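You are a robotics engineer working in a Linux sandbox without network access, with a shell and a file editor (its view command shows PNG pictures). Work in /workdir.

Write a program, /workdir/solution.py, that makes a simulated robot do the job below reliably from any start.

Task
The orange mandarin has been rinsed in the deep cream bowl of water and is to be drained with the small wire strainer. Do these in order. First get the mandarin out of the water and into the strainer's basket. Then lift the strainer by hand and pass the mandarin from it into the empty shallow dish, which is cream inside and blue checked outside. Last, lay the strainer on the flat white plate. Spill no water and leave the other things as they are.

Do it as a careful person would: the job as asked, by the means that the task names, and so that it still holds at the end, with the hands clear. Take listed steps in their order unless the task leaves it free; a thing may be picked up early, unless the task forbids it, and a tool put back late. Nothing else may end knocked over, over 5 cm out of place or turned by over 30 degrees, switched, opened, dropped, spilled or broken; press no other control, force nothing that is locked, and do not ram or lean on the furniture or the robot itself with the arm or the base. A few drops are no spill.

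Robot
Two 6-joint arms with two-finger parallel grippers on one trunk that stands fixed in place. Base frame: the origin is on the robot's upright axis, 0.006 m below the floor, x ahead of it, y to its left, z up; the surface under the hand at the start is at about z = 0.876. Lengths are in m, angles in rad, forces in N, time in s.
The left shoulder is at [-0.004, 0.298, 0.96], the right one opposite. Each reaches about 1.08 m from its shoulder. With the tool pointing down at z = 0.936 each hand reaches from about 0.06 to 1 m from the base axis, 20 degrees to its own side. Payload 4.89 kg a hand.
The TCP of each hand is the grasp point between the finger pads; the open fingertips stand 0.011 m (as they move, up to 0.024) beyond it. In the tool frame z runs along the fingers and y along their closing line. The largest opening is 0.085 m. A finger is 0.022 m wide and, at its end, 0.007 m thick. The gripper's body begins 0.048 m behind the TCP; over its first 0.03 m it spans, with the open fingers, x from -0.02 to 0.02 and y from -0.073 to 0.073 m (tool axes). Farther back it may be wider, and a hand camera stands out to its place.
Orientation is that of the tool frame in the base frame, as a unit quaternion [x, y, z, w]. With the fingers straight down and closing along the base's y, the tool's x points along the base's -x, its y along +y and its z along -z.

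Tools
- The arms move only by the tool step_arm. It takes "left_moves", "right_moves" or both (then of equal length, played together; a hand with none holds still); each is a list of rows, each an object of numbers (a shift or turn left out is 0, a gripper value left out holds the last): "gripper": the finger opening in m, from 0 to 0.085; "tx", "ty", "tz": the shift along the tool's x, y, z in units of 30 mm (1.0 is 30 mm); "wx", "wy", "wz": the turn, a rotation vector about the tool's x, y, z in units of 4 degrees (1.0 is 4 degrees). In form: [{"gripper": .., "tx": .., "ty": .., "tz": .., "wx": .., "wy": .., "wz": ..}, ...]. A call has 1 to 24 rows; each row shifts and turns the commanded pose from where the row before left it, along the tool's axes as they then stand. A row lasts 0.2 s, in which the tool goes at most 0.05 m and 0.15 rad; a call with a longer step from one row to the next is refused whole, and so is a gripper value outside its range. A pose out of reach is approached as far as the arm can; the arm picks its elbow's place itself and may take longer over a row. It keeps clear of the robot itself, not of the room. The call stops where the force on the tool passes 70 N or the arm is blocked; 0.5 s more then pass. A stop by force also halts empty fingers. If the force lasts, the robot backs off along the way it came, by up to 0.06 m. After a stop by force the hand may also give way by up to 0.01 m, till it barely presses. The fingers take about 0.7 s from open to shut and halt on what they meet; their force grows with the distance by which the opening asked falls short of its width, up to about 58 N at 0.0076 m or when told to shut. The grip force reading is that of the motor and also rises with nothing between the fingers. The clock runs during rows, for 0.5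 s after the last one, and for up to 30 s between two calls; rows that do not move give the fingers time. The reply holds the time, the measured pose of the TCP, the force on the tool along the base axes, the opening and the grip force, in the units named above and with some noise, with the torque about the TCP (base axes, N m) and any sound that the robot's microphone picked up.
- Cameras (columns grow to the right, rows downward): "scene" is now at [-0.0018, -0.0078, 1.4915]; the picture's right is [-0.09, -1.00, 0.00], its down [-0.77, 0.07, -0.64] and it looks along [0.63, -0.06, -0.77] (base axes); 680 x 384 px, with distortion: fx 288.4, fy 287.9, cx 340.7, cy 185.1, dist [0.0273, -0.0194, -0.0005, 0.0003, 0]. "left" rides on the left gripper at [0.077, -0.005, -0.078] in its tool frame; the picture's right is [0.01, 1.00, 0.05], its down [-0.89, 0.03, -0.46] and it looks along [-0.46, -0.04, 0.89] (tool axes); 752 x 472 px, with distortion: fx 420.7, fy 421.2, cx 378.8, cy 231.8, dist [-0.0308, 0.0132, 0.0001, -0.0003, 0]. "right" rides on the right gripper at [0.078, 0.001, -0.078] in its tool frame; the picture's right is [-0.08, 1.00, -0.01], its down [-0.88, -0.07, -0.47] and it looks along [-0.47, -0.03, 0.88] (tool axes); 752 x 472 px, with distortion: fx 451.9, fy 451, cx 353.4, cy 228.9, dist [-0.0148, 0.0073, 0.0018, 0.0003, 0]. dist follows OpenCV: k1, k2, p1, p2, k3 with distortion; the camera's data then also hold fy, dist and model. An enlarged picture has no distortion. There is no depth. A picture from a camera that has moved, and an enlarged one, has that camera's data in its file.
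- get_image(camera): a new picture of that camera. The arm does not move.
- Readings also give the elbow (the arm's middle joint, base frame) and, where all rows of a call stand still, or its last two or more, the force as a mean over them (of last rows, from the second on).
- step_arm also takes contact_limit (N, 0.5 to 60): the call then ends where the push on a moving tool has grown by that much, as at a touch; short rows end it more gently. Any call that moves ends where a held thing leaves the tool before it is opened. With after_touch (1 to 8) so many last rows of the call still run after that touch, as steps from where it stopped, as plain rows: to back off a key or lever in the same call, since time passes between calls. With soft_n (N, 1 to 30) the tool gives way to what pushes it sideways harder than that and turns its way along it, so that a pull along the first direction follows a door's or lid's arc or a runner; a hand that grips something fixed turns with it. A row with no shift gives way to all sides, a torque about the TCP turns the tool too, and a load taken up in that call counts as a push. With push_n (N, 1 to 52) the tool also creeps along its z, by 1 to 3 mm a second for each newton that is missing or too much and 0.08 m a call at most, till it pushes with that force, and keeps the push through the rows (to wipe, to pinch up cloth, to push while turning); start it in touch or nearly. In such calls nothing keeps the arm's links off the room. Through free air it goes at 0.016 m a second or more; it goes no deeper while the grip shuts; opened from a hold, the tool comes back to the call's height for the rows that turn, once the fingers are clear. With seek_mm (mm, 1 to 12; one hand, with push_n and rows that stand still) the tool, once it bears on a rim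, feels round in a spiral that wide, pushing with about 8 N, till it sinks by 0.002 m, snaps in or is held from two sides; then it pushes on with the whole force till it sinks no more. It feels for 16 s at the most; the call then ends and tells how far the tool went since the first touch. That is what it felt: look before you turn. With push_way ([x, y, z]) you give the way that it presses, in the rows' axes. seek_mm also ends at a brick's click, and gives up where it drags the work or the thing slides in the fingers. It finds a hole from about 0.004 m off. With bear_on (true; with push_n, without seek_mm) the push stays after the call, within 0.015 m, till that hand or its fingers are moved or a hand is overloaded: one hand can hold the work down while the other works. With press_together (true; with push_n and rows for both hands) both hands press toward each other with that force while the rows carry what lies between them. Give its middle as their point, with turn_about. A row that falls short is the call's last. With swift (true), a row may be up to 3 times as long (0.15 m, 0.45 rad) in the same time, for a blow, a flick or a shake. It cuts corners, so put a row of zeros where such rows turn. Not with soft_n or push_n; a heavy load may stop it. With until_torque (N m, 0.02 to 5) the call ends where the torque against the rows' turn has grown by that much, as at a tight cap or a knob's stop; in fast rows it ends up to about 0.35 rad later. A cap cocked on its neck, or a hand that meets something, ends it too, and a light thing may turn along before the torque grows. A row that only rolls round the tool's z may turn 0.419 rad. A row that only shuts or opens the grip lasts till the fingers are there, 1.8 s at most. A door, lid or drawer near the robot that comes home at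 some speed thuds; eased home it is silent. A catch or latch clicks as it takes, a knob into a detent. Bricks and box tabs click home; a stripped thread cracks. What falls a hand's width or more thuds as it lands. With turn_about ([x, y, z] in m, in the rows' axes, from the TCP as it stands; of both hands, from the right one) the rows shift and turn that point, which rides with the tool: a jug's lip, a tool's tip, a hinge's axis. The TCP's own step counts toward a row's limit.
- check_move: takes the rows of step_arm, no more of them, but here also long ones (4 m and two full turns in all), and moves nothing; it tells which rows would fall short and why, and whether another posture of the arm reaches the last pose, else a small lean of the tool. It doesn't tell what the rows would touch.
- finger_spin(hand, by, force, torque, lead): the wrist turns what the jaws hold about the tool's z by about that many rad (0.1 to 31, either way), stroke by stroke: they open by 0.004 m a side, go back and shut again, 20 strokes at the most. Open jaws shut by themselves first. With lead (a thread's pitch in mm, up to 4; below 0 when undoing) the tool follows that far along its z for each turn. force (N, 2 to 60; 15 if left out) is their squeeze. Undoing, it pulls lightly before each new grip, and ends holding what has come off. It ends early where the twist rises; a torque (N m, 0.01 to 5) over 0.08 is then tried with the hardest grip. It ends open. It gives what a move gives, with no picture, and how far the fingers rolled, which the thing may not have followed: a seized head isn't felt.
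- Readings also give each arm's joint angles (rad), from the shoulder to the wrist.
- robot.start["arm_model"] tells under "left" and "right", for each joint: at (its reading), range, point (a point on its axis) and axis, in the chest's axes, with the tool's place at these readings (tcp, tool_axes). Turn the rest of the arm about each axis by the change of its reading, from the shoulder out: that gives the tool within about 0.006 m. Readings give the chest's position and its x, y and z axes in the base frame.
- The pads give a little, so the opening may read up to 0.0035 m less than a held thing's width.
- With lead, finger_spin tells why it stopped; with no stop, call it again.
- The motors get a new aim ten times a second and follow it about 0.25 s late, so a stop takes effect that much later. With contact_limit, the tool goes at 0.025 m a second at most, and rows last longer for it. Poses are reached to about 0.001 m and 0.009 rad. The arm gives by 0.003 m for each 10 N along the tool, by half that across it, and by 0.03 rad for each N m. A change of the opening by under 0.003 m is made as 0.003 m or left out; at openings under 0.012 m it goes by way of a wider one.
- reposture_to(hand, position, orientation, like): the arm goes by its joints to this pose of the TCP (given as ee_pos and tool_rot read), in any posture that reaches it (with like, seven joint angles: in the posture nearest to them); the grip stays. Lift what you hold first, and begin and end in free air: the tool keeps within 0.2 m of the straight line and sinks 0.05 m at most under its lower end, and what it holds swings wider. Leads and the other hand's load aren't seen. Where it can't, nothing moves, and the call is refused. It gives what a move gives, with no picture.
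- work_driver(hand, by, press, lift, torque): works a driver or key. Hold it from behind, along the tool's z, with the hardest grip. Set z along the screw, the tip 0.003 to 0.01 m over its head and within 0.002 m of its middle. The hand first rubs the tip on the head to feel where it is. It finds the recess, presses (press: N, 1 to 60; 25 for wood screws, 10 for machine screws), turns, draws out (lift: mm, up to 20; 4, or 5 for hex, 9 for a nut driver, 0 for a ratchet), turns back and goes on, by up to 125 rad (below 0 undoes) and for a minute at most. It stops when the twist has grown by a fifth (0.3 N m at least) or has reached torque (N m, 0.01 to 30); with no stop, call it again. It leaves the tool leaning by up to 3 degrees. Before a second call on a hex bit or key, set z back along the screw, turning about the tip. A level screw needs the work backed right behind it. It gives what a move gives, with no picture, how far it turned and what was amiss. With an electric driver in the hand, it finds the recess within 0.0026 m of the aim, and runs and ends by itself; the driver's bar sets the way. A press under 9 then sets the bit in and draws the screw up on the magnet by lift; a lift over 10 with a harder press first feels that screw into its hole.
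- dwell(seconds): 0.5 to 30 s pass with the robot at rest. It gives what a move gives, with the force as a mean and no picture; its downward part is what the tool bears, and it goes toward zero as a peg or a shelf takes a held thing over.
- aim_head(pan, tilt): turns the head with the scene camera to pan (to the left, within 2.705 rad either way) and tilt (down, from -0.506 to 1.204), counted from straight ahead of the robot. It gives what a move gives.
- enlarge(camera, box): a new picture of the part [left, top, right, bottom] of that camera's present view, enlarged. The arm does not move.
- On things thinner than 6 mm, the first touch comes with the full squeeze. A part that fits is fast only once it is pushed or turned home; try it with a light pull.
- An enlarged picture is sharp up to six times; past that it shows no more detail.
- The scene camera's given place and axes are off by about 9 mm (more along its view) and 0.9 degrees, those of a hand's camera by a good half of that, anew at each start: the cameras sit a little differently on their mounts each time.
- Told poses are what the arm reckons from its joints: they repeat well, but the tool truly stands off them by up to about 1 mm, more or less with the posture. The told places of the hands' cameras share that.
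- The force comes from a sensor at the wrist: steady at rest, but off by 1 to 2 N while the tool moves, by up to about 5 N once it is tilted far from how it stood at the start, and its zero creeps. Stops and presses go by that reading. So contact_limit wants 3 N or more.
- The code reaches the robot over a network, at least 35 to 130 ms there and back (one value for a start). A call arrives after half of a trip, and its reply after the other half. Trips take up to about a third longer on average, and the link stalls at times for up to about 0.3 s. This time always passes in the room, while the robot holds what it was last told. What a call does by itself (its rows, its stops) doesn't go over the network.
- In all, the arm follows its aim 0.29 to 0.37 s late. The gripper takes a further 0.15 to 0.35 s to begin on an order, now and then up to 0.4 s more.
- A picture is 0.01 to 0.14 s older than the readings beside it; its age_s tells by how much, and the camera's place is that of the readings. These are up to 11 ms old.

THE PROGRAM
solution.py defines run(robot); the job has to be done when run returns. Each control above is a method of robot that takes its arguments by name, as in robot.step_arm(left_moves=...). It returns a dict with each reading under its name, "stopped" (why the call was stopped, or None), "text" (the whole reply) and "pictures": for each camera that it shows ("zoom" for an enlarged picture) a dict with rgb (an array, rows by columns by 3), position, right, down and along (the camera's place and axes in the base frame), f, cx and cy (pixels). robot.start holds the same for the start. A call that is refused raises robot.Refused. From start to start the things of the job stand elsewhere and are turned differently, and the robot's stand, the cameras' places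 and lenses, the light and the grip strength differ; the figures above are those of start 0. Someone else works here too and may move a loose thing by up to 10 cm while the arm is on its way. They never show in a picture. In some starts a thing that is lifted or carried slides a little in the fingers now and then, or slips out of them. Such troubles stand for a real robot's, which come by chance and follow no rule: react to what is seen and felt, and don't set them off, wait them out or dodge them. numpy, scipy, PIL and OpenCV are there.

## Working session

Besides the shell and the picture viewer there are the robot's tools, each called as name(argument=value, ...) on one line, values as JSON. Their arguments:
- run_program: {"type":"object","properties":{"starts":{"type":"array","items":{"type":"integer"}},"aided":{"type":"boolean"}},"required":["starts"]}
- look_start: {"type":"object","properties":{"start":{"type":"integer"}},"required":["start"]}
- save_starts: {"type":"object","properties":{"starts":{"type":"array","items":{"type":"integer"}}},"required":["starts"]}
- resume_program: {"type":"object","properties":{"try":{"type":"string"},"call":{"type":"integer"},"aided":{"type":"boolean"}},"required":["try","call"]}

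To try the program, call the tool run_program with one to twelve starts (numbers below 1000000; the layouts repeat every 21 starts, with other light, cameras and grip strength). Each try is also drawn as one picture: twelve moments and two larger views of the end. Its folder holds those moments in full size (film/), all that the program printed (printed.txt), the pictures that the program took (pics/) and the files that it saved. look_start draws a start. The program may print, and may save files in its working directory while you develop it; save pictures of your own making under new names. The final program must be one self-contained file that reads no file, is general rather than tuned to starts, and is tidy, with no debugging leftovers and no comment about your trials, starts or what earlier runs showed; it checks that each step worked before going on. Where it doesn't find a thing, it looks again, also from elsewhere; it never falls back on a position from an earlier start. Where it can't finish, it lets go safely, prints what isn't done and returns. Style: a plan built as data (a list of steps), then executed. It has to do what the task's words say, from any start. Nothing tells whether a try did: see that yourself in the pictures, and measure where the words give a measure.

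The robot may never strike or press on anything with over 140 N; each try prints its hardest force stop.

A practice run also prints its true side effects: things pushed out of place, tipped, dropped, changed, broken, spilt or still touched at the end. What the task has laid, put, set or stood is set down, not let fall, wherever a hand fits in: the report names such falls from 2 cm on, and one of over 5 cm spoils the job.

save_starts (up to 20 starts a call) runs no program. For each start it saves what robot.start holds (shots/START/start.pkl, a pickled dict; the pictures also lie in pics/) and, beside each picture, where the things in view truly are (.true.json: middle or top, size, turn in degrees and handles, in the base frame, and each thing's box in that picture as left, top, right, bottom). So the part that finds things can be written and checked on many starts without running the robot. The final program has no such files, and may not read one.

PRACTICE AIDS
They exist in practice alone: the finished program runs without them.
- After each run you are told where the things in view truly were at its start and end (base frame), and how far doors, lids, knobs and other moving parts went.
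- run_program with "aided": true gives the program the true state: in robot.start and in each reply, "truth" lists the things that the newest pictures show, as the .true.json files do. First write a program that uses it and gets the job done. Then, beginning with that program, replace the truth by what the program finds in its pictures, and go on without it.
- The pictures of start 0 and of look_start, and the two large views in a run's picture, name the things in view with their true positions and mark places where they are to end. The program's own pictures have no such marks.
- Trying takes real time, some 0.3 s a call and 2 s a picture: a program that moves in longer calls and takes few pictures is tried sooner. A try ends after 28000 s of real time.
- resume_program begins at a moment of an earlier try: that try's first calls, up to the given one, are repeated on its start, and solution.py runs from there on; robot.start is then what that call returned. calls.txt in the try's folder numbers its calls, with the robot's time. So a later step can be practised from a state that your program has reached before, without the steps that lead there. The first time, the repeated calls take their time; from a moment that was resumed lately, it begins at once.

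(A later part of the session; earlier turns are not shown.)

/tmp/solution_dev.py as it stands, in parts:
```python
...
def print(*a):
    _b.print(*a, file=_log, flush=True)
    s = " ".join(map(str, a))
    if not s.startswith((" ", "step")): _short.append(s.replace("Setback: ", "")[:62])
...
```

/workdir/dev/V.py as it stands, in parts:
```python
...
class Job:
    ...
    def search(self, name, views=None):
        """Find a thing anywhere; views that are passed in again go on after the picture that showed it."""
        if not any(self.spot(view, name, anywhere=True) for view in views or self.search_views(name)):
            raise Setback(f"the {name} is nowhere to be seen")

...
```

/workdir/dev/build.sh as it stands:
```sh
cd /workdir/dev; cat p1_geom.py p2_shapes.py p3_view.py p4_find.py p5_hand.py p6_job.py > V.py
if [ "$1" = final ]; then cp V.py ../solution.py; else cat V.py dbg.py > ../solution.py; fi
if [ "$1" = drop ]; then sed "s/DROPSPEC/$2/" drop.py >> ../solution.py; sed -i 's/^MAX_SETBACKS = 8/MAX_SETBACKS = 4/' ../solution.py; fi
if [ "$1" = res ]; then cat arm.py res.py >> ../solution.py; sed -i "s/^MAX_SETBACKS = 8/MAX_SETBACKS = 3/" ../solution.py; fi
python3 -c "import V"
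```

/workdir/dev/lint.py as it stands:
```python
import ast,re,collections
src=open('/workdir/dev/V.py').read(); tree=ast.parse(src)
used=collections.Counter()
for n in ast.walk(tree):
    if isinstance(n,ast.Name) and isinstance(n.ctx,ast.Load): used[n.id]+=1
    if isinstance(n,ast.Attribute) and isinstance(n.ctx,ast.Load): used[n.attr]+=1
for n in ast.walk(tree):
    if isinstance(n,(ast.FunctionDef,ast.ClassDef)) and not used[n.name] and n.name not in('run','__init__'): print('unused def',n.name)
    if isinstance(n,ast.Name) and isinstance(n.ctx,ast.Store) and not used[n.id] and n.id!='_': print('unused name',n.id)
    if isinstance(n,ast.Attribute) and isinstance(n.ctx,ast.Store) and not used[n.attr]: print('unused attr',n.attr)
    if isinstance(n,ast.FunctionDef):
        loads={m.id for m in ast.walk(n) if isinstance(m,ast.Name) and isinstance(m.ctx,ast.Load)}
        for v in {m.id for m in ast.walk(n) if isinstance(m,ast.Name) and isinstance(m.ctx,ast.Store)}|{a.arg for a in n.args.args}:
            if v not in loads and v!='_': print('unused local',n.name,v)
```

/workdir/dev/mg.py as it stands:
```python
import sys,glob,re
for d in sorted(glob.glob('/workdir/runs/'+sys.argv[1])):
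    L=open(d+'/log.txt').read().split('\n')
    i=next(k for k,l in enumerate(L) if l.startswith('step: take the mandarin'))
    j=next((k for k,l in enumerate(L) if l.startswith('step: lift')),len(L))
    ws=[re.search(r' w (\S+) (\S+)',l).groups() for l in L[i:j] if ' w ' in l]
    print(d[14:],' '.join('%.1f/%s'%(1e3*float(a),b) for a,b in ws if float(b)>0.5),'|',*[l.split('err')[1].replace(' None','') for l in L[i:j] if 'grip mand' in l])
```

run_program(starts=[1057,1069,1070,1071,1072,1073,1074,1075,1076,1077], aided=true)

```text
start 1057: the program ran to its end; ended at 232 s after 130 calls; force stops 0; side effects: none; picture: runs/059_start1057/film.png
truly, at the start (base frame, m): mandarin middle [0.434, 0.284, 0.905], turned -96.0 degrees; tea strainer middle [0.547, -0.17, 0.898], turned 116.0 degrees; checked dish middle [0.386, 0.007, 0.89], turned -87.0 degrees; side plate middle [0.69, 0.476, 0.884], turned 162.0 degrees; cereal bowl middle [0.434, 0.284, 0.908], turned -96.0 degrees; enamel mug middle [0.61, 0.164, 0.914], turned 155.0 degrees; sponge middle [0.67, -0.387, 0.892]; tea bag middle [0.62, 0.254, 0.878]; milk pan middle [0.736, -0.287, 0.923], turned 116.0 degrees; tea bag middle [0.619, 0.319, 0.878]; enamel mug middle [0.729, 0.018, 0.914], turned -178.0 degrees; linen drawer middle [0.509, -0.191, 0.745], slid to 0.0 (shut 0.0, open 0.36)
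truly, at the end (base frame, m): mandarin middle [0.36, -0.005, 0.902], turned -135.0 degrees; tea strainer middle [0.69, 0.482, 0.908], turned -90.0 degrees; checked dish middle [0.375, 0.006, 0.89], turned -81.0 degrees; side plate middle [0.69, 0.476, 0.884], turned 162.0 degrees; cereal bowl middle [0.434, 0.284, 0.908], turned -96.0 degrees; draining board middle [0.611, -0.623, 0.88], turned -86.0 degrees; tea bag middle [0.619, 0.319, 0.878]; left igniter button middle [0.501, -0.886, 0.871], slid to -0.0 (shut 0.0, open 0.003)
truly, parts that move: linen drawer slides from 0 (shut) to 360 (open) mm: 0 at the start, 0 to 0 on the way, 0 at the end; left igniter button slides from 0 (shut) to 3 (open) mm: -0 at the start, -0 to -0 on the way, -0 at the end; utensil drawer slides from 0 (shut) to 360 (open) mm: 0 at the start, 0 to 0 on the way, 0 at the end; dial turns from 0 (shut) to 355 (open) degrees: 0 at the start, 0 to 0 on the way, 0 at the end; aisle light switch turns from 0 (shut) to 48 (open) degrees: -0 at the start, -0 to -0 on the way, -0 at the end; washing-up liquid pump slides from 0 (shut) to 13 (open) mm: -0 at the start, -0 to -0 on the way, -0 at the end; spray bottle trigger turns from 0 (shut) to 20 (open) degrees: -0 at the start, -0 to -0 on the way, -0 at the end
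Done. | cpu 14 pics 45

start 1069: the program ran to its end; ended at 270 s after 145 calls; force stops 0; side effects: none; picture: runs/059_start1069/film.png
truly, at the start (base frame, m): mandarin middle [0.449, 0.269, 0.903], turned -102.0 degrees; tea strainer middle [0.381, -0.136, 0.896], turned 74.0 degrees; checked dish middle [0.454, 0.067, 0.887], turned 17.0 degrees; side plate middle [0.726, 0.503, 0.882], turned -174.0 degrees; cereal bowl middle [0.449, 0.269, 0.906], turned -102.0 degrees; enamel mug middle [0.723, -0.014, 0.912], turned -81.0 degrees; milk pan middle [0.727, -0.289, 0.921], turned 122.0 degrees; tea bag middle [0.613, 0.302, 0.875]; kettle lid middle [0.863, -0.087, 0.985], turned 131.0 degrees; tea bag middle [0.613, 0.237, 0.875]; sponge middle [0.66, -0.428, 0.888]; enamel mug middle [0.662, 0.157, 0.912], turned 180.0 degrees; stove kettle middle [0.872, -0.098, 0.964], turned 131.0 degrees; linen drawer middle [0.5, -0.208, 0.743], slid to 0.0 (shut 0.0, open 0.36)
truly, at the end (base frame, m): mandarin middle [0.444, 0.05, 0.899], turned -149.0 degrees; tea strainer middle [0.73, 0.508, 0.906], turned -120.0 degrees; checked dish middle [0.451, 0.064, 0.887], turned 18.0 degrees; side plate middle [0.726, 0.503, 0.882], turned -174.0 degrees; cereal bowl middle [0.449, 0.269, 0.906], turned -102.0 degrees; draining board middle [0.6, -0.64, 0.877], turned -87.0 degrees; dial middle [0.63, 0.704, 0.92], turned to 0.0 degrees (shut 0.0, open 355.0); tea bag middle [0.613, 0.302, 0.875]
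truly, parts that move: linen drawer slides from 0 (shut) to 360 (open) mm: 0 at the start, 0 to 0 on the way, 0 at the end; dial turns from 0 (shut) to 355 (open) degrees: 0 at the start, 0 to 0 on the way, 0 at the end; utensil drawer slides from 0 (shut) to 360 (open) mm: 0 at the start, 0 to 0 on the way, 0 at the end; washing-up liquid pump slides from 0 (shut) to 13 (open) mm: -0 at the start, -0 to -0 on the way, -0 at the end; spray bottle trigger turns from 0 (shut) to 20 (open) degrees: -0 at the start, -0 to -0 on the way, -0 at the end
Done. | cpu 12 pics 44

start 1070: the program ran to its end; ended at 216 s after 124 calls; force stops 0; side effects: none; picture: runs/059_start1070/film.png
truly, at the start (base frame, m): mandarin middle [0.492, 0.194, 0.9], turned -107.0 degrees; tea strainer middle [0.431, -0.297, 0.892], turned 45.0 degrees; checked dish middle [0.526, -0.021, 0.884], turned -153.0 degrees; side plate middle [0.824, 0.281, 0.879], turned 50.0 degrees; cereal bowl middle [0.492, 0.194, 0.903], turned -107.0 degrees; milk pan middle [0.68, -0.4, 0.917], turned 43.0 degrees; tea bag middle [0.668, 0.168, 0.872]; tea bag middle [0.674, 0.233, 0.872]; sponge middle [0.653, -0.453, 0.885]; enamel mug middle [0.753, 0.071, 0.909], turned 134.0 degrees; enamel mug middle [0.654, -0.076, 0.909], turned -144.0 degrees; sugar bowl lid middle [0.879, 0.07, 0.947], turned -122.0 degrees; sugar bowl middle [0.879, 0.07, 0.902], turned -122.0 degrees; linen drawer middle [0.511, -0.263, 0.739], slid to 0.0 (shut 0.0, open 0.36); kettle lid middle [0.883, -0.194, 0.982], turned 135.0 degrees; draining board middle [0.569, -0.703, 0.874], turned -92.0 degrees
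truly, at the end (base frame, m): mandarin middle [0.514, -0.024, 0.896], turned 151.0 degrees; tea strainer middle [0.825, 0.287, 0.903], turned -74.0 degrees; checked dish middle [0.529, -0.02, 0.884], turned -153.0 degrees; side plate middle [0.824, 0.281, 0.879], turned 50.0 degrees; draining board middle [0.569, -0.703, 0.874], turned -92.0 degrees; cereal bowl middle [0.492, 0.194, 0.903], turned -107.0 degrees
truly, parts that move: linen drawer slides from 0 (shut) to 360 (open) mm: 0 at the start, 0 to 0 on the way, 0 at the end; utensil drawer slides from 0 (shut) to 360 (open) mm: 0 at the start, 0 to 0 on the way, 0 at the end; dial turns from 0 (shut) to 355 (open) degrees: 0 at the start, 0 to 0 on the way, 0 at the end; washing-up liquid pump slides from 0 (shut) to 13 (open) mm: -0 at the start, -0 to -0 on the way, -0 at the end
Done. | cpu 14 pics 43

start 1071: the program ran to its end; ended at 232 s after 128 calls; force stops 0; side effects: none; picture: runs/059_start1071/film.png
truly, at the start (base frame, m): mandarin middle [0.522, 0.158, 0.907], turned -112.0 degrees; tea strainer middle [0.492, -0.244, 0.9], turned 100.0 degrees; checked dish middle [0.45, 0.006, 0.891], turned 119.0 degrees; side plate middle [0.886, 0.233, 0.886], turned -120.0 degrees; cereal bowl middle [0.522, 0.158, 0.91], turned -112.0 degrees; enamel mug middle [0.68, -0.112, 0.916], turned -172.0 degrees; enamel mug middle [0.669, 0.006, 0.916], turned 168.0 degrees; tea bag middle [0.703, 0.132, 0.879]; tea bag middle [0.713, 0.196, 0.879]; sponge middle [0.639, -0.531, 0.892]
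truly, at the end (base frame, m): mandarin middle [0.433, -0.002, 0.903], turned -26.0 degrees; tea strainer middle [0.881, 0.237, 0.91], turned -46.0 degrees; checked dish middle [0.443, 0.002, 0.891], turned 120.0 degrees; side plate middle [0.886, 0.233, 0.886], turned -120.0 degrees; draining board middle [0.545, -0.73, 0.881], turned -96.0 degrees; sponge middle [0.639, -0.531, 0.892]
truly, parts that move: utensil drawer slides from 0 (shut) to 360 (open) mm: 0 at the start, 0 to 0 on the way, 0 at the end; dial turns from 0 (shut) to 355 (open) degrees: 0 at the start, 0 to 0 on the way, 0 at the end; linen drawer slides from 0 (shut) to 360 (open) mm: 0 at the start, 0 to 0 on the way, 0 at the end; main switch turns from 0 (shut) to 48 (open) degrees: 48 at the start, 48 to 48 on the way, 48 at the end; fridge switch turns from 0 (shut) to 48 (open) degrees: 48 at the start, 48 to 48 on the way, 48 at the end; washing-up liquid pump slides from 0 (shut) to 13 (open) mm: -0 at the start, -0 to -0 on the way, -0 at the end
Done. | cpu 14 pics 45

start 1072: the program ran to its end; ended at 243 s after 128 calls; force stops 0; side effects: none; picture: runs/059_start1072/film.png
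truly, at the start (base frame, m): mandarin middle [0.454, 0.226, 0.897], turned -73.0 degrees; tea strainer middle [0.408, -0.219, 0.889], turned 106.0 degrees; checked dish middle [0.405, 0.035, 0.881], turned 99.0 degrees; side plate middle [0.791, 0.32, 0.876], turned 114.0 degrees; cereal bowl middle [0.454, 0.226, 0.9], turned -73.0 degrees; enamel mug middle [0.705, -0.099, 0.906], turned -125.0 degrees; milk pan middle [0.69, -0.419, 0.911], turned 30.0 degrees; enamel mug middle [0.672, 0.115, 0.906], turned 134.0 degrees; tea bag middle [0.637, 0.201, 0.869]; tea bag middle [0.641, 0.266, 0.869]; sponge middle [0.645, -0.489, 0.883]; linen drawer middle [0.491, -0.234, 0.736], slid to 0.0 (shut 0.0, open 0.36); kettle lid middle [0.93, -0.167, 0.979], turned 118.0 degrees; sugar bowl lid middle [0.796, 0.106, 0.94], turned -133.0 degrees; main switch middle [0.896, -0.316, 0.935], turned to 48.0 degrees (shut 0.0, open 48.0)
truly, at the end (base frame, m): mandarin middle [0.382, 0.03, 0.9], turned -62.0 degrees; tea strainer middle [0.791, 0.325, 0.9], turned -91.0 degrees; checked dish middle [0.405, 0.035, 0.881], turned 99.0 degrees; side plate middle [0.791, 0.32, 0.876], turned 114.0 degrees; draining board middle [0.559, -0.672, 0.871], turned -91.0 degrees; cereal bowl middle [0.454, 0.226, 0.9], turned -73.0 degrees; sponge middle [0.645, -0.489, 0.883]
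truly, parts that move: linen drawer slides from 0 (shut) to 360 (open) mm: 0 at the start, 0 to 0 on the way, 0 at the end; main switch turns from 0 (shut) to 48 (open) degrees: 48 at the start, 48 to 48 on the way, 48 at the end; utensil drawer slides from 0 (shut) to 360 (open) mm: 0 at the start, 0 to 0 on the way, 0 at the end; dial turns from 0 (shut) to 355 (open) degrees: 0 at the start, 0 to 0 on the way, 0 at the end; washing-up liquid pump slides from 0 (shut) to 13 (open) mm: -0 at the start, -0 to -0 on the way, -0 at the end
Done. | cpu 13 pics 44

start 1073: the program ran to its end; ended at 198 s after 110 calls; force stops 0; side effects: none; picture: runs/059_start1073/film.png
truly, at the start (base frame, m): mandarin middle [0.533, 0.228, 0.9], turned -91.0 degrees; tea strainer middle [0.57, -0.173, 0.892], turned 39.0 degrees; checked dish middle [0.442, 0.05, 0.884], turned 17.0 degrees; side plate middle [0.793, 0.434, 0.879], turned -40.0 degrees; cereal bowl middle [0.533, 0.228, 0.903], turned -91.0 degrees; tea bag middle [0.699, 0.283, 0.872]; tea bag middle [0.697, 0.218, 0.872]; enamel mug middle [0.671, 0.124, 0.909], turned 163.0 degrees
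truly, at the end (base frame, m): mandarin middle [0.433, 0.071, 0.896], turned 73.0 degrees; tea strainer middle [0.792, 0.428, 0.903], turned 90.0 degrees; checked dish middle [0.442, 0.049, 0.884], turned 16.0 degrees; side plate middle [0.793, 0.434, 0.879], turned -40.0 degrees; cereal bowl middle [0.533, 0.228, 0.903], turned -91.0 degrees; draining board middle [0.654, -0.657, 0.874], turned -89.0 degrees
truly, parts that move: utensil drawer slides from 0 (shut) to 360 (open) mm: 0 at the start, 0 to 0 on the way, 0 at the end; dial turns from 0 (shut) to 355 (open) degrees: 0 at the start, 0 to 0 on the way, 0 at the end; linen drawer slides from 0 (shut) to 360 (open) mm: 0 at the start, 0 to 0 on the way, 0 at the end; washing-up liquid pump slides from 0 (shut) to 13 (open) mm: -0 at the start, -0 to -0 on the way, -0 at the end; spray bottle trigger turns from 0 (shut) to 20 (open) degrees: -0 at the start, -0 to -0 on the way, -0 at the end
Done. | cpu 13 pics 40

start 1074: the program ran to its end; ended at 217 s after 122 calls; force stops 0; side effects: none; picture: runs/059_start1074/film.png
truly, at the start (base frame, m): mandarin middle [0.457, 0.22, 0.906], turned -83.0 degrees; tea strainer middle [0.532, -0.269, 0.899], turned -171.0 degrees; checked dish middle [0.5, -0.066, 0.89], turned 22.0 degrees; side plate middle [0.676, 0.406, 0.885], turned 159.0 degrees; cereal bowl middle [0.457, 0.22, 0.909], turned -83.0 degrees; enamel mug middle [0.664, 0.078, 0.915], turned 143.0 degrees; tea bag middle [0.642, 0.181, 0.878]; tea bag middle [0.646, 0.246, 0.878]; enamel mug middle [0.71, -0.06, 0.915], turned -169.0 degrees; sponge middle [0.61, -0.455, 0.891]; sugar bowl lid middle [0.867, 0.045, 0.95], turned -104.0 degrees; milk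 pan middle [0.796, -0.359, 0.924], turned 46.0 degrees; sugar bowl middle [0.867, 0.045, 0.907], turned -104.0 degrees
truly, at the end (base frame, m): mandarin middle [0.497, -0.075, 0.902], turned 6.0 degrees; tea strainer middle [0.672, 0.41, 0.909], turned -61.0 degrees; checked dish middle [0.503, -0.064, 0.89], turned 23.0 degrees; side plate middle [0.676, 0.406, 0.885], turned 159.0 degrees; draining board middle [0.569, -0.692, 0.88], turned -90.0 degrees; cereal bowl middle [0.457, 0.22, 0.909], turned -83.0 degrees; sponge middle [0.61, -0.455, 0.891]
truly, parts that move: dial turns from 0 (shut) to 355 (open) degrees: 0 at the start, 0 to 0 on the way, 0 at the end; utensil drawer slides from 0 (shut) to 360 (open) mm: 0 at the start, 0 to 0 on the way, 0 at the end; linen drawer slides from 0 (shut) to 360 (open) mm: 0 at the start, 0 to 0 on the way, 0 at the end; main switch turns from 0 (shut) to 48 (open) degrees: 48 at the start, 48 to 48 on the way, 48 at the end; water pump switch turns from 0 (shut) to 48 (open) degrees: 48 at the start, 48 to 48 on the way, 48 at the end; fridge switch turns from 0 (shut) to 48 (open) degrees: 48 at the start, 48 to 48 on the way, 48 at the end; bench light switch turns from 0 (shut) to 48 (open) degrees: 48 at the start, 48 to 48 on the way, 48 at the end; aisle light switch turns from 0 (shut) to 48 (open) degrees: -0 at the start, -0 to -0 on the way, -0 at the end
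Done. | cpu 12 pics 43

start 1075: the program ran to its end; ended at 289 s after 163 calls; force stops 0; side effects: none; picture: runs/059_start1075/film.png
truly, at the start (base frame, m): mandarin middle [0.493, 0.228, 0.9], turned -97.0 degrees; tea strainer middle [0.455, -0.2, 0.893], turned 156.0 degrees; checked dish middle [0.415, 0.047, 0.885], turned 176.0 degrees; side plate middle [0.781, 0.356, 0.879], turned 150.0 degrees; cereal bowl middle [0.493, 0.228, 0.903], turned -97.0 degrees; enamel mug middle [0.671, -0.027, 0.909], turned -131.0 degrees; enamel mug middle [0.679, 0.134, 0.909], turned -174.0 degrees; tea bag middle [0.644, 0.226, 0.872]; sponge middle [0.647, -0.431, 0.886]; tea bag middle [0.645, 0.291, 0.872]; milk pan middle [0.735, -0.305, 0.916], turned 133.0 degrees; linen drawer middle [0.526, -0.217, 0.74], slid to 0.0 (shut 0.0, open 0.36); kettle lid middle [0.905, -0.097, 0.982], turned 63.0 degrees; stove kettle middle [0.899, -0.109, 0.961], turned 63.0 degrees
truly, at the end (base frame, m): mandarin middle [0.394, 0.025, 0.902], turned 6.0 degrees; tea strainer middle [0.78, 0.358, 0.903], turned -76.0 degrees; checked dish middle [0.414, 0.047, 0.885], turned 176.0 degrees; side plate middle [0.781, 0.356, 0.879], turned 150.0 degrees; cereal bowl middle [0.493, 0.228, 0.903], turned -97.0 degrees; draining board middle [0.621, -0.65, 0.874], turned -87.0 degrees; dial middle [0.623, 0.694, 0.917], turned to 0.0 degrees (shut 0.0, open 355.0)
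truly, parts that move: linen drawer slides from 0 (shut) to 360 (open) mm: 0 at the start, 0 to 0 on the way, 0 at the end; dial turns from 0 (shut) to 355 (open) degrees: 0 at the start, 0 to 0 on the way, 0 at the end; utensil drawer slides from 0 (shut) to 360 (open) mm: 0 at the start, 0 to 0 on the way, 0 at the end; washing-up liquid pump slides from 0 (shut) to 13 (open) mm: -0 at the start, -0 to -0 on the way, -0 at the end
stopped in row 3 (left hand): the held thing left the tool; th | the mandarin is no longer in the hand | Done. | cpu 14 pics 49

start 1076: the program ran to its end; ended at 265 s after 153 calls; force stops 0; side effects: none; picture: runs/059_start1076/film.png
truly, at the start (base frame, m): mandarin middle [0.457, 0.228, 0.906], turned -90.0 degrees; tea strainer middle [0.455, -0.231, 0.898], turned 153.0 degrees; checked dish middle [0.43, 0.038, 0.89], turned -72.0 degrees; side plate middle [0.786, 0.272, 0.885], turned -80.0 degrees; cereal bowl middle [0.457, 0.229, 0.909], turned -90.0 degrees; sponge middle [0.72, -0.442, 0.891]; enamel mug middle [0.668, 0.147, 0.915], turned 153.0 degrees; tea bag middle [0.647, 0.22, 0.878]; enamel mug middle [0.651, -0.013, 0.915], turned -170.0 degrees; tea bag middle [0.644, 0.285, 0.878]; milk pan middle [0.831, -0.348, 0.924], turned 102.0 degrees; linen drawer middle [0.552, -0.229, 0.745], slid to 0.0 (shut 0.0, open 0.36)
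truly, at the end (base frame, m): mandarin middle [0.437, 0.043, 0.902], turned -138.0 degrees; tea strainer middle [0.784, 0.284, 0.908], turned -90.0 degrees; checked dish middle [0.432, 0.036, 0.89], turned -72.0 degrees; side plate middle [0.786, 0.272, 0.885], turned -80.0 degrees; cereal bowl middle [0.459, 0.23, 0.909], turned -90.0 degrees; dial middle [0.618, 0.664, 0.923], turned to 0.0 degrees (shut 0.0, open 355.0); kitchen timer middle [0.618, 0.664, 0.892], turned -102.0 degrees; draining board middle [0.669, -0.657, 0.88], turned -84.0 degrees
truly, parts that move: linen drawer slides from 0 (shut) to 360 (open) mm: 0 at the start, 0 to 0 on the way, 0 at the end; dial turns from 0 (shut) to 355 (open) degrees: 0 at the start, 0 to 0 on the way, 0 at the end; utensil drawer slides from 0 (shut) to 360 (open) mm: 0 at the start, 0 to 0 on the way, 0 at the end; washing-up liquid pump slides from 0 (shut) to 13 (open) mm: -0 at the start, -0 to -0 on the way, -0 at the end
stopped in row 6 (right hand): the held thing left the tool; t | the strainer is no longer in the hand | the strainer is no longer in the hand | Done. | cpu 18 pics 56

start 1077: the program ran to its end; ended at 190 s after 115 calls; force stops 0; side effects: none; picture: runs/059_start1077/film.png
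truly, at the start (base frame, m): mandarin middle [0.489, 0.149, 0.892], turned -94.0 degrees; tea strainer middle [0.431, -0.289, 0.885], turned 174.0 degrees; checked dish middle [0.396, -0.112, 0.877], turned -91.0 degrees; side plate middle [0.818, 0.19, 0.871], turned -69.0 degrees; cereal bowl middle [0.489, 0.149, 0.895], turned -94.0 degrees; tea bag middle [0.641, 0.122, 0.864]; tea bag middle [0.651, 0.186, 0.864]; enamel mug middle [0.637, -0.017, 0.901], turned 172.0 degrees; sponge middle [0.597, -0.511, 0.88]; milk pan middle [0.691, -0.408, 0.91], turned 90.0 degrees; enamel mug middle [0.681, -0.127, 0.901], turned -172.0 degrees; kettle lid middle [0.825, -0.268, 0.974], turned 131.0 degrees; linen drawer middle [0.458, -0.298, 0.732], slid to 0.0 (shut 0.0, open 0.36); stove kettle middle [0.834, -0.278, 0.953], turned 131.0 degrees; sugar bowl lid middle [0.862, -0.072, 0.934], turned -101.0 degrees; lid middle [0.94, 0.045, 0.961], turned -102.0 degrees
truly, at the end (base frame, m): mandarin middle [0.379, -0.126, 0.889], turned -9.0 degrees; tea strainer middle [0.814, 0.184, 0.895], turned 60.0 degrees; checked dish middle [0.396, -0.112, 0.877], turned -93.0 degrees; side plate middle [0.818, 0.19, 0.871], turned -69.0 degrees; draining board middle [0.487, -0.741, 0.867], turned -96.0 degrees; sponge middle [0.597, -0.511, 0.88]
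truly, parts that move: linen drawer slides from 0 (shut) to 360 (open) mm: 0 at the start, 0 to 0 on the way, 0 at the end; utensil drawer slides from 0 (shut) to 360 (open) mm: 0 at the start, 0 to 0 on the way, 0 at the end; dial turns from 0 (shut) to 355 (open) degrees: 0 at the start, 0 to 0 on the way, 0 at the end; washing-up liquid pump slides from 0 (shut) to 13 (open) mm: -0 at the start, -0 to -0 on the way, -0 at the end
Done. | cpu 16 pics 48
```

```bash
cd /workdir/dev; python3 mg.py '059*'; grep -n -B22 -A14 "held thing left" ../runs/059_start1075/log.txt | cut -c1-190 | head -70
```

```text
059_start1057 60.4/1.1 60.0/2.0 59.7/3.5 59.3/4.6 59.3/4.0 59.3/4.2 59.3/4.5 59.3/4.0 |  [1.1 0.2 1.8]  [0.1 0.8 1.9]  [0.3 1.1 1.5]
059_start1069 59.7/2.0 59.9/1.0 61.3/1.5 58.1/2.4 57.5/2.5 56.4/2.7 55.9/3.3 55.6/5.0 55.6/4.8 55.6/4.3 55.6/5.1 55.6/4.7 55.6/5.0 |  [-0.1 0.9 1.0]  [0.5 1.3 0.4]  [0.2 1.1 1.1]
059_start1070 61.1/1.8 60.7/2.4 60.7/5.2 60.7/4.9 60.7/5.1 60.7/5.1 60.7/4.5 60.7/4.5 |  [0.8 1.3 0.3]  [0.2 0.8 0.6]  [0.7 1.0 0.4]
059_start1071 60.8/1.3 67.6/2.1 63.6/2.3 60.0/4.9 60.0/4.3 60.0/4.7 60.0/3.7 60.0/3.8 |  [0.8 0.7 -0.2]  [1.2 -1.7 0.4]  [0.9 -0.7 0.3]
059_start1072 60.7/0.7 60.5/2.4 60.5/1.4 58.7/9.8 58.7/9.0 58.7/8.7 58.7/9.3 58.7/8.9 58.7/8.8 |  [0.3 -0.7 1.1]  [0.3 -1.5 0.4]  [0.8 -1.3 0.3]
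059_start1073 60.8/1.2 60.5/2.5 60.5/3.0 59.9/2.9 59.6/4.9 59.6/4.0 59.6/4.0 59.6/4.6 59.9/4.3 |  [-0.1 1.8 0.3]  [0.4 1.9 0.9]  [0.1 1.1 0.5]
059_start1074 60.4/0.9 60.0/1.9 58.3/7.9 58.3/7.5 58.3/7.5 58.3/7.5 58.3/7.4 58.3/7.3 |  [0.5 -0.2 -0.5]  [-0.2 -0.2 -0.2]  [0.4 -0.5 0.1]
059_start1075 61.3/0.9 60.8/2.8 60.5/3.6 59.9/3.9 56.7/45.1 58.3/0.6 57.5/2.9 57.2/3.2 57.2/4.4 57.2/3.8 57.2/4.4 57.2/3.7 57.2/4.2 |  [0.4 1.2 -0.3]  [1.1 0.8 0.1]  [1.0 -0.2 -0.3]
059_start1076 60.3/0.9 59.9/2.2 59.9/2.9 59.9/8.4 59.6/5.0 58.8/3.0 58.8/3.0 58.8/3.2 58.8/3.4 |  [0.9 -0.0 0.5]  [1.1 -0.7 3.2]  [0.8 0.1 3.5]
059_start1077 60.7/1.5 60.5/2.5 60.0/2.8 59.5/5.7 59.5/6.0 59.5/5.3 59.5/5.2 59.5/5.4 59.5/5.6 |  [1.0 0.3 0.6]  [0.3 -0.3 0.0]  [0.1 -0.3 0.4]
56-    #36 pic 19 left
57-  spot bowl True [493.2 228.3 935.2] err [0.2 0.3 32.2] [(0.98, 1.0)]
58-  spot mandarin True [494.1 229.1 900.2] err [1.1 1.1 0.2] in bowl [(0.98, 1.0)]
59-  choose the mandarin left 0.02 of 44
60-    #37 t54 left rows 7 [0.4934, 0.2285, 0.9952] w 0.0775 0.1 F [-0.5, 0.7, -0.5] q6 0.761 
61-    #38 pic 20 left
62-  spot bowl True [493.3 228.8 935.2] err [0.3 0.8 32.2] [(1.0, 1.01)]
63-  spot mandarin True [493.4 229.4 900.2] err [0.4 1.4 0.2] in bowl [(1.0, 1.01)]
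64-    #39 t58 left rows 18 [0.4938, 0.2294, 0.9103] w 0.0775 0.1 F [-0.9, 0.4, -0.3] q6 0.757 
65-    #40 t60 left rows 1 [0.4939, 0.2294, 0.9103] w 0.0616 0.1 F [-0.5, 0.4, -0.5] q6 0.757 
66-    #41 t61 left rows 1 [0.4939, 0.2294, 0.9103] w 0.0656 0.1 F [-0.1, 0.7, -0.5] q6 0.757 
67-    #42 t63 left rows 1 [0.4939, 0.2294, 0.9103] w 0.0616 0.0 F [-0.4, 0.5, -0.7] q6 0.757 
68-    #43 t64 left rows 1 [0.4939, 0.2294, 0.9103] w 0.0656 0.0 F [-0.2, 0.4, -0.5] q6 0.757 
69-    #44 t65 left rows 1 [0.4939, 0.2294, 0.9104] w 0.0613 0.9 F [-0.4, 0.6, -0.4] q6 0.757 
70-    #45 t67 left rows 1 [0.4939, 0.2294, 0.9104] w 0.0659 0.1 F [-0.3, 0.5, -0.5] q6 0.757 
71-    #46 t68 left rows 1 [0.4939, 0.2294, 0.9106] w 0.0608 2.8 F [-0.1, 0.5, 0.2] q6 0.757 
72-    #47 t69 left rows 1 [0.4939, 0.2294, 0.9106] w 0.0656 0.1 F [-0.3, 0.7, -0.6] q6 0.757 
73-    #48 t70 left rows 1 [0.4941, 0.2294, 0.911] w 0.0605 3.6 F [-0.5, 0.5, 0.5] q6 0.757 
74-    #49 t72 left rows 1 [0.4941, 0.2291, 0.91] w 0.0651 0.1 F [-0.3, 0.3, -0.1] q6 0.757 
75-    #50 t73 left rows 1 [0.4941, 0.2291, 0.9104] w 0.0599 3.9 F [-0.4, 0.6, 1.0] q6 0.757 
76-    #51 t74 left rows 1 [0.4941, 0.2291, 0.9104] w 0.0637 0.2 F [-0.3, 0.6, -0.1] q6 0.757 
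77-    #52 t76 left rows 1 [0.494, 0.2294, 0.9114] w 0.0567 45.1 F [-0.9, 0.8, 3.5] q6 0.759 
78:    #53 t77 left rows 13 [0.4933, 0.2297, 0.9206] w 0.0589 0.1 F [-0.7, 0.8, -0.6] q6 0.757 stopped in row 3 (left hand): the held thing left the tool; the commanded pose is now the 
79:Setback: stopped in row 3 (left hand): the held thing left the tool; the commanded pose is now the measured one
80-    #54 t80 left rows 11 [0.4933, 0.23, 1.0176] w 0.0589 0.1 F [-0.4, 0.4, -0.6] q6 0.757 
81-    #55 pic 21 left
82-Setback: the mandarin is no longer in the hand
83-step: take the mandarin
84-  choose the viewpoint right 0.42 of 56
85-    #56 t83 left rows 11 [0.3804, 0.48, 1.201] w 0.0589 0.0 F [-0.8, 0.0, -0.1] q6 -0.607 
86-    #57 t86 right rows 13 [0.4484, -0.2155, 1.1193] w 0.0853 0.1 F [-1.1, 0.3, 0.8] q6 0.182 
87-    #58 pic 22 right
88-  spot strainer True [453.9 -200.1 892.0] err [-1.1 -0.1 -1.0] ypr [155.7 -13.8 -0.4] [(0.97, 1.0)]
89-    #59 t88 left rows 1 [0.3804, 0.4798, 1.2008] w 0.0767 0.0 F [-0.7, -0.2, -0.7] q6 -0.607 
90-  choose the viewpoint left 0.29 of 28
91-    #60 t91 right rows 13 [0.3587, -0.6194, 1.2006] w 0.0853 0.1 F [-0.3, 1.3, 0.9] q6 -0.965 
92-    #61 t94 left rows 10 [0.478, 0.2279, 1.1488] w 0.0767 0.0 F [-0.5, 0.9, -0.5] q6 0.239 
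93-    #62 pic 23 left
```

View /workdir/runs/059_start1072/film.png

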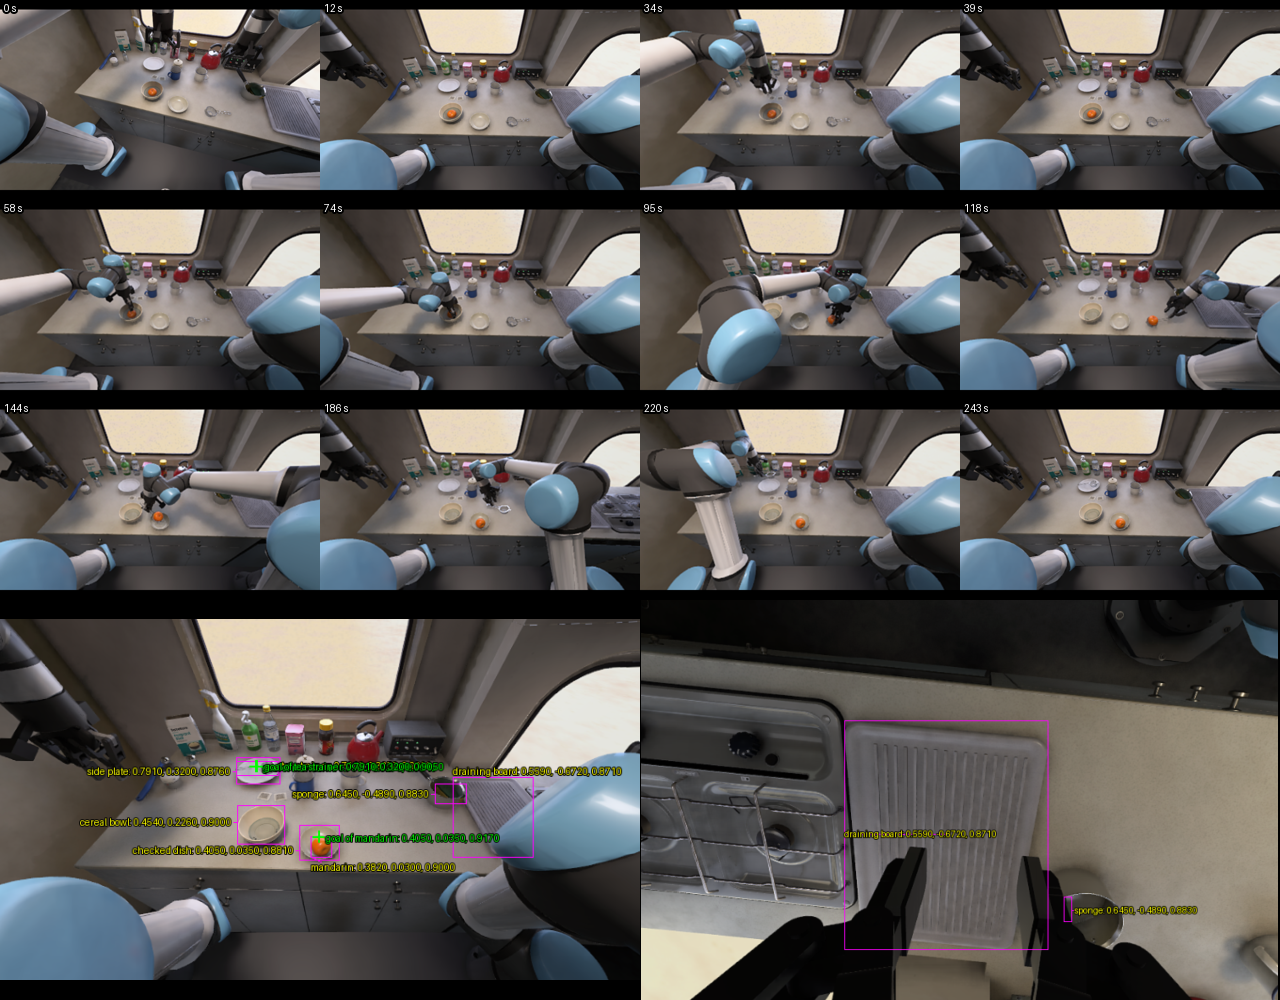

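```bash
cd /workdir/dev; cat > pk.py <<'E'
import glob,re,sys
for d in sorted(glob.glob('../runs/'+sys.argv[1])):
    L=open(d+'/log.txt').read().split('\n'); out=[]; on=False
    for l in L:
        if l.startswith('step: take the mandarin'): on=True; seq=None
        elif l.startswith('step:'): on=False
        m=re.search(r'rows (\d+) \[.*?\] w (\S+) (\S+)',l)
        if on and m:
            n,w,f=int(m[1]),float(m[2])*1e3,float(m[3])
            if n==1 and seq is None and w<70: seq=[]; out.append('||')
            if seq is not None:
                if n==1:
                    k=len(seq); seq.append(w)
                    if k%2==0 and f>0.5: out.append('%.1f:%+.1f/%.1f'%(62-0.3*k,w-(62-0.3*k),f))
                else: out.append('-> %.1f/%.1f'%(w,f)); seq=None; on=False
    print(d[8:],*out)
E
python3 pk.py '05[89]*'
```

```text
058_start1067 || 60.2:+0.6/2.4 59.6:+0.9/2.7 59.0:+1.5/4.8 58.4:+1.5/7.9 57.8:+1.8/10.5 -> 59.6/9.3
059_start1057 || 60.2:+0.2/1.1 59.6:+0.4/2.0 59.0:+0.7/3.5 58.4:+0.9/4.6 -> 59.3/4.0
059_start1069 || 59.6:+0.1/2.0 59.0:+0.9/1.0 58.4:+2.9/1.5 57.2:+0.9/2.4 56.6:+0.9/2.5 55.4:+1.0/2.7 54.8:+1.1/3.3 53.6:+2.0/5.0 -> 55.6/4.8
059_start1070 || 60.2:+0.9/1.8 59.6:+1.1/2.4 59.0:+1.7/5.2 -> 60.7/4.9
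059_start1071 || 60.2:+0.6/1.3 59.6:+8.0/2.1 59.0:+4.6/2.3 58.4:+1.6/4.9 -> 60.0/4.3
059_start1072 || 60.8:-0.1/0.7 60.2:+0.3/2.4 59.6:+0.9/1.4 59.0:-0.3/9.8 -> 58.7/9.0
059_start1073 || 60.2:+0.6/1.2 59.6:+0.9/2.5 59.0:+1.5/3.0 58.4:+1.5/2.9 57.8:+1.8/4.9 -> 59.6/4.0
059_start1074 || 60.2:+0.2/0.9 59.6:+0.4/1.9 59.0:-0.7/7.9 -> 58.3/7.5
059_start1075 || 60.8:+0.5/0.9 60.2:+0.6/2.8 59.6:+0.9/3.6 59.0:+0.9/3.9 58.4:-1.7/45.1 -> 58.9/0.1 || 57.8:+0.5/0.6 57.2:+0.3/2.9 56.6:+0.6/3.2 56.0:+1.2/4.4 -> 57.2/3.8
059_start1076 || 60.2:+0.1/0.9 59.6:+0.3/2.2 59.0:+0.9/2.9 58.4:+1.5/8.4 -> 59.6/5.0
059_start1077 || 60.2:+0.5/1.5 59.6:+0.9/2.5 59.0:+1.0/2.8 58.4:+1.1/5.7 -> 59.5/6.0
```

```bash
cd /workdir/dev; for s in 1071 1069; do awk '/step: take the mandarin/{f=1} /step: set the mandarin/{f=0} f' ../runs/059_start$s/log.txt | grep -E "rows|truth" | tail -n +5 | cut -c1-110; echo; done
```

```text
    #38 t55 right rows 17 [0.5225, 0.1589, 0.9172] w 0.0772 0.0 F [-0.4, -0.3, 0.5] q6 0.079 
    #39 t56 right rows 1 [0.5224, 0.1589, 0.9172] w 0.0624 0.0 F [-0.7, -0.6, 0.8] q6 0.087 
    #40 t58 right rows 1 [0.5224, 0.1589, 0.9172] w 0.0664 0.0 F [-0.2, -0.4, 0.7] q6 0.087 
    #41 t59 right rows 1 [0.5224, 0.1589, 0.9172] w 0.0612 0.0 F [-0.4, -0.5, 0.6] q6 0.087 
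    #42 t61 right rows 1 [0.5224, 0.1589, 0.9172] w 0.0652 0.1 F [-0.4, -0.4, 0.5] q6 0.087 
    #43 t62 right rows 1 [0.5224, 0.1589, 0.9172] w 0.0612 0.1 F [-0.5, -0.5, 0.6] q6 0.087 
    #44 t64 right rows 1 [0.5224, 0.1589, 0.9172] w 0.0652 0.0 F [-0.5, -0.7, 0.5] q6 0.087 
    #45 t65 right rows 1 [0.5224, 0.1588, 0.9173] w 0.0608 1.3 F [-0.4, -0.5, 1.0] q6 0.087 
    #46 t66 right rows 1 [0.5224, 0.1589, 0.9173] w 0.0648 0.0 F [-0.3, -0.5, 0.4] q6 0.087 
    #47 t69 right rows 1 [0.5224, 0.1587, 0.9168] w 0.0676 2.1 F [-0.4, -0.4, 0.5] q6 0.089 stopped in row 1 (
    #48 t70 right rows 1 [0.5224, 0.1587, 0.9168] w 0.0716 0.1 F [-0.2, -0.6, 0.7] q6 0.089 
    #49 t72 right rows 1 [0.5223, 0.1585, 0.9163] w 0.0636 2.3 F [-0.1, -0.3, 0.7] q6 0.089 stopped in row 1 (
    #50 t73 right rows 1 [0.5223, 0.1585, 0.9163] w 0.0676 0.1 F [-0.2, -0.5, 0.7] q6 0.089 
    #51 t75 right rows 1 [0.5223, 0.1585, 0.9165] w 0.06 4.9 F [0.0, -0.5, 1.4] q6 0.089 
      truth mandarin [0.522, 0.158, 0.967] yaw -113.0 tilt 0
    #52 t78 right rows 12 [0.5225, 0.1585, 0.9763] w 0.06 4.3 F [0.0, -0.3, -0.9] q6 0.089 

    #37 t54 left rows 9 [0.4495, 0.2697, 0.9981] w 0.0772 0.0 F [0.6, -0.3, 0.8] q6 0.984 
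    #39 t59 left rows 17 [0.4494, 0.2696, 0.9137] w 0.0772 0.0 F [1.0, 0.0, 0.6] q6 0.984 
    #40 t60 left rows 1 [0.4493, 0.2697, 0.9137] w 0.0621 0.2 F [0.6, 0.1, 0.9] q6 0.981 
    #41 t62 left rows 1 [0.4493, 0.2697, 0.9137] w 0.0659 0.0 F [1.0, -0.2, 1.0] q6 0.979 
    #42 t63 left rows 1 [0.4493, 0.2697, 0.9137] w 0.0613 0.1 F [0.5, 0.1, 0.9] q6 0.979 
    #43 t64 left rows 1 [0.4493, 0.2697, 0.9137] w 0.0651 0.0 F [1.0, 0.2, 1.0] q6 0.979 
    #44 t66 left rows 1 [0.4493, 0.2697, 0.9137] w 0.0613 0.0 F [0.8, -0.2, 1.1] q6 0.979 
    #45 t67 left rows 1 [0.4493, 0.2697, 0.9137] w 0.0651 0.0 F [0.7, -0.1, 1.1] q6 0.979 
    #46 t69 left rows 1 [0.4493, 0.2697, 0.9137] w 0.0605 0.4 F [0.8, -0.1, 1.4] q6 0.979 
    #47 t70 left rows 1 [0.4493, 0.2696, 0.9138] w 0.0645 0.1 F [0.7, 0.0, 1.0] q6 0.979 
    #48 t71 left rows 1 [0.4494, 0.2696, 0.9139] w 0.0597 2.0 F [0.7, 0.0, 1.0] q6 0.981 
    #49 t72 left rows 1 [0.4493, 0.2696, 0.9139] w 0.0637 0.0 F [0.7, -0.1, 1.1] q6 0.981 
    #50 t74 left rows 1 [0.4494, 0.2696, 0.9139] w 0.0599 1.0 F [0.5, -0.1, 0.8] q6 0.981 
    #51 t75 left rows 1 [0.4494, 0.2696, 0.9139] w 0.064 0.1 F [0.7, 0.0, 1.0] q6 0.981 
    #52 t77 left rows 1 [0.4491, 0.2695, 0.913] w 0.0613 1.5 F [0.2, -1.3, 0.5] q6 0.979 stopped in row 1 (lef
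    #53 t79 left rows 1 [0.4491, 0.2695, 0.9131] w 0.0651 0.0 F [0.0, -1.0, 0.7] q6 0.979 
    #54 t80 left rows 1 [0.4491, 0.2694, 0.9131] w 0.0583 0.5 F [0.5, -0.8, 0.4] q6 0.979 
    #55 t81 left rows 1 [0.4491, 0.2694, 0.9131] w 0.0624 0.0 F [0.2, -0.7, 0.3] q6 0.979 
    #56 t82 left rows 1 [0.4491, 0.2694, 0.9132] w 0.0581 2.4 F [0.6, -1.0, 1.0] q6 0.979 
    #57 t84 left rows 1 [0.4491, 0.2694, 0.9132] w 0.0621 0.0 F [0.3, -0.8, 0.4] q6 0.979 
    #58 t85 left rows 1 [0.4492, 0.2694, 0.9134] w 0.0575 2.5 F [0.3, -0.8, 0.9] q6 0.979 
    #59 t87 left rows 1 [0.4492, 0.2694, 0.9134] w 0.0616 0.0 F [0.4, -1.3, 0.7] q6 0.979 
    #60 t88 left rows 1 [0.4491, 0.2693, 0.9126] w 0.0659 0.0 F [0.3, -0.7, 1.1] q6 0.979 stopped in row 1 (le
    #61 t90 left rows 1 [0.4491, 0.2693, 0.9127] w 0.0705 0.1 F [0.6, -0.7, 1.3] q6 0.979 
    #62 t91 left rows 1 [0.4491, 0.2693, 0.9128] w 0.0564 2.7 F [0.9, -1.0, 1.6] q6 0.979 
    #63 t93 left rows 1 [0.4491, 0.2693, 0.9128] w 0.0613 0.0 F [0.2, -0.6, 1.0] q6 0.979 
    #64 t94 left rows 1 [0.4492, 0.2692, 0.913] w 0.0559 3.3 F [0.7, -1.1, 1.8] q6 0.979 
    #65 t95 left rows 1 [0.4491, 0.2692, 0.913] w 0.0599 0.0 F [0.7, -1.0, 1.2] q6 0.979 
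    #66 t98 left rows 1 [0.4494, 0.2692, 0.9122] w 0.0645 0.0 F [1.0, -0.2, 1.2] q6 0.979 stopped in row 1 (le
    #67 t99 left rows 1 [0.4494, 0.2691, 0.9123] w 0.0691 0.0 F [0.9, -0.2, 1.4] q6 0.979 
    #68 t100 left rows 1 [0.4494, 0.2691, 0.9125] w 0.0556 5.0 F [1.1, -0.6, 1.9] q6 0.979 
      truth mandarin [0.448, 0.269, 0.963] yaw -102.0 tilt 0
    #69 t103 left rows 12 [0.4489, 0.2691, 0.9721] w 0.0556 4.8 F [0.5, 0.2, -1.0] q6 0.979 
```

```bash
cd /workdir/dev; grep -h "stopped in row 1 " ../runs/059_start10{69,71}/log.txt | cut -c1-220 | head -4; cat ../runs/059_start1071/calls.txt | sed -n 44,52p | cut -c1-250; ls ../runs/059_start1071
```

```text
    #52 t77 left rows 1 [0.4491, 0.2695, 0.913] w 0.0613 1.5 F [0.2, -1.3, 0.5] q6 0.979 stopped in row 1 (left hand): the held thing left the tool; the commanded pose is now the 
    #60 t88 left rows 1 [0.4491, 0.2693, 0.9126] w 0.0659 0.0 F [0.3, -0.7, 1.1] q6 0.979 stopped in row 1 (left hand): the held thing left the tool; the commanded pose is now the 
    #66 t98 left rows 1 [0.4494, 0.2692, 0.9122] w 0.0645 0.0 F [1.0, -0.2, 1.2] q6 0.979 stopped in row 1 (left hand): the held thing left the tool; the commanded pose is now the 
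    #47 t69 right rows 1 [0.5224, 0.1587, 0.9168] w 0.0676 2.1 F [-0.4, -0.4, 0.5] q6 0.089 stopped in row 1 (right hand): the held thing left the tool; the commanded pose is now the
44 63.5 s step_arm
45 65.1 s step_arm
46 66.5 s step_arm
47 68.6 s step_arm
48 69.7 s step_arm
49 72.0 s step_arm
50 73.3 s step_arm
51 74.7 s step_arm
52 77.9 s step_arm
calls.txt
film
film.png
log.txt
maps.pkl
pics
pics.pkl
printed.txt
solution.py
```

```bash
cd /workdir/dev; bash build.sh final; python3 lint.py; awk 'length>120' ../solution.py; wc -l ../solution.py; grep -n -i -E "truth|open\(|pickle|debug|trial|start [0-9]|earlier run|TODO" ../solution.py; tail -25 ../solution.py
```

```text
1519 ../solution.py
283:        def misfit(trial):
284:            miss = (((strokes(trial)[0] - middles) * normals).sum(1) - gaps) / max(slack, 0.25 * span * zoom)
285:            return np.concatenate([weight * np.sign(miss) * np.sqrt(np.log1p(4 * miss * miss)), trial])
        return action(job)
    except Setback as setback:
        print(f"Setback: {setback}")
        return False


def run(robot):
    job = Job(robot)
    index = setbacks = 0
    while index < len(PLAN) and setbacks < MAX_SETBACKS:
        step = PLAN[index]
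        print(f"step: {step.name}")
        if attempt(step.act, job) is False:
            attempt(Job.back_off, job)
        if not attempt(step.check, job):
            setbacks += 1
            # Go on after the latest step whose result still holds.
            index = next((i for i in reversed(range(index)) if attempt(PLAN[i].check, job)), -1)
        index += 1
    if index == len(PLAN):
        print("Done.")
        return
    for action in (Job.back_off, Job.free_hand, Job.withdraw):
        attempt(action, job)
    print("Not done: " + "; ".join(step.name for step in PLAN[index:-1] or PLAN[-1:]))
```

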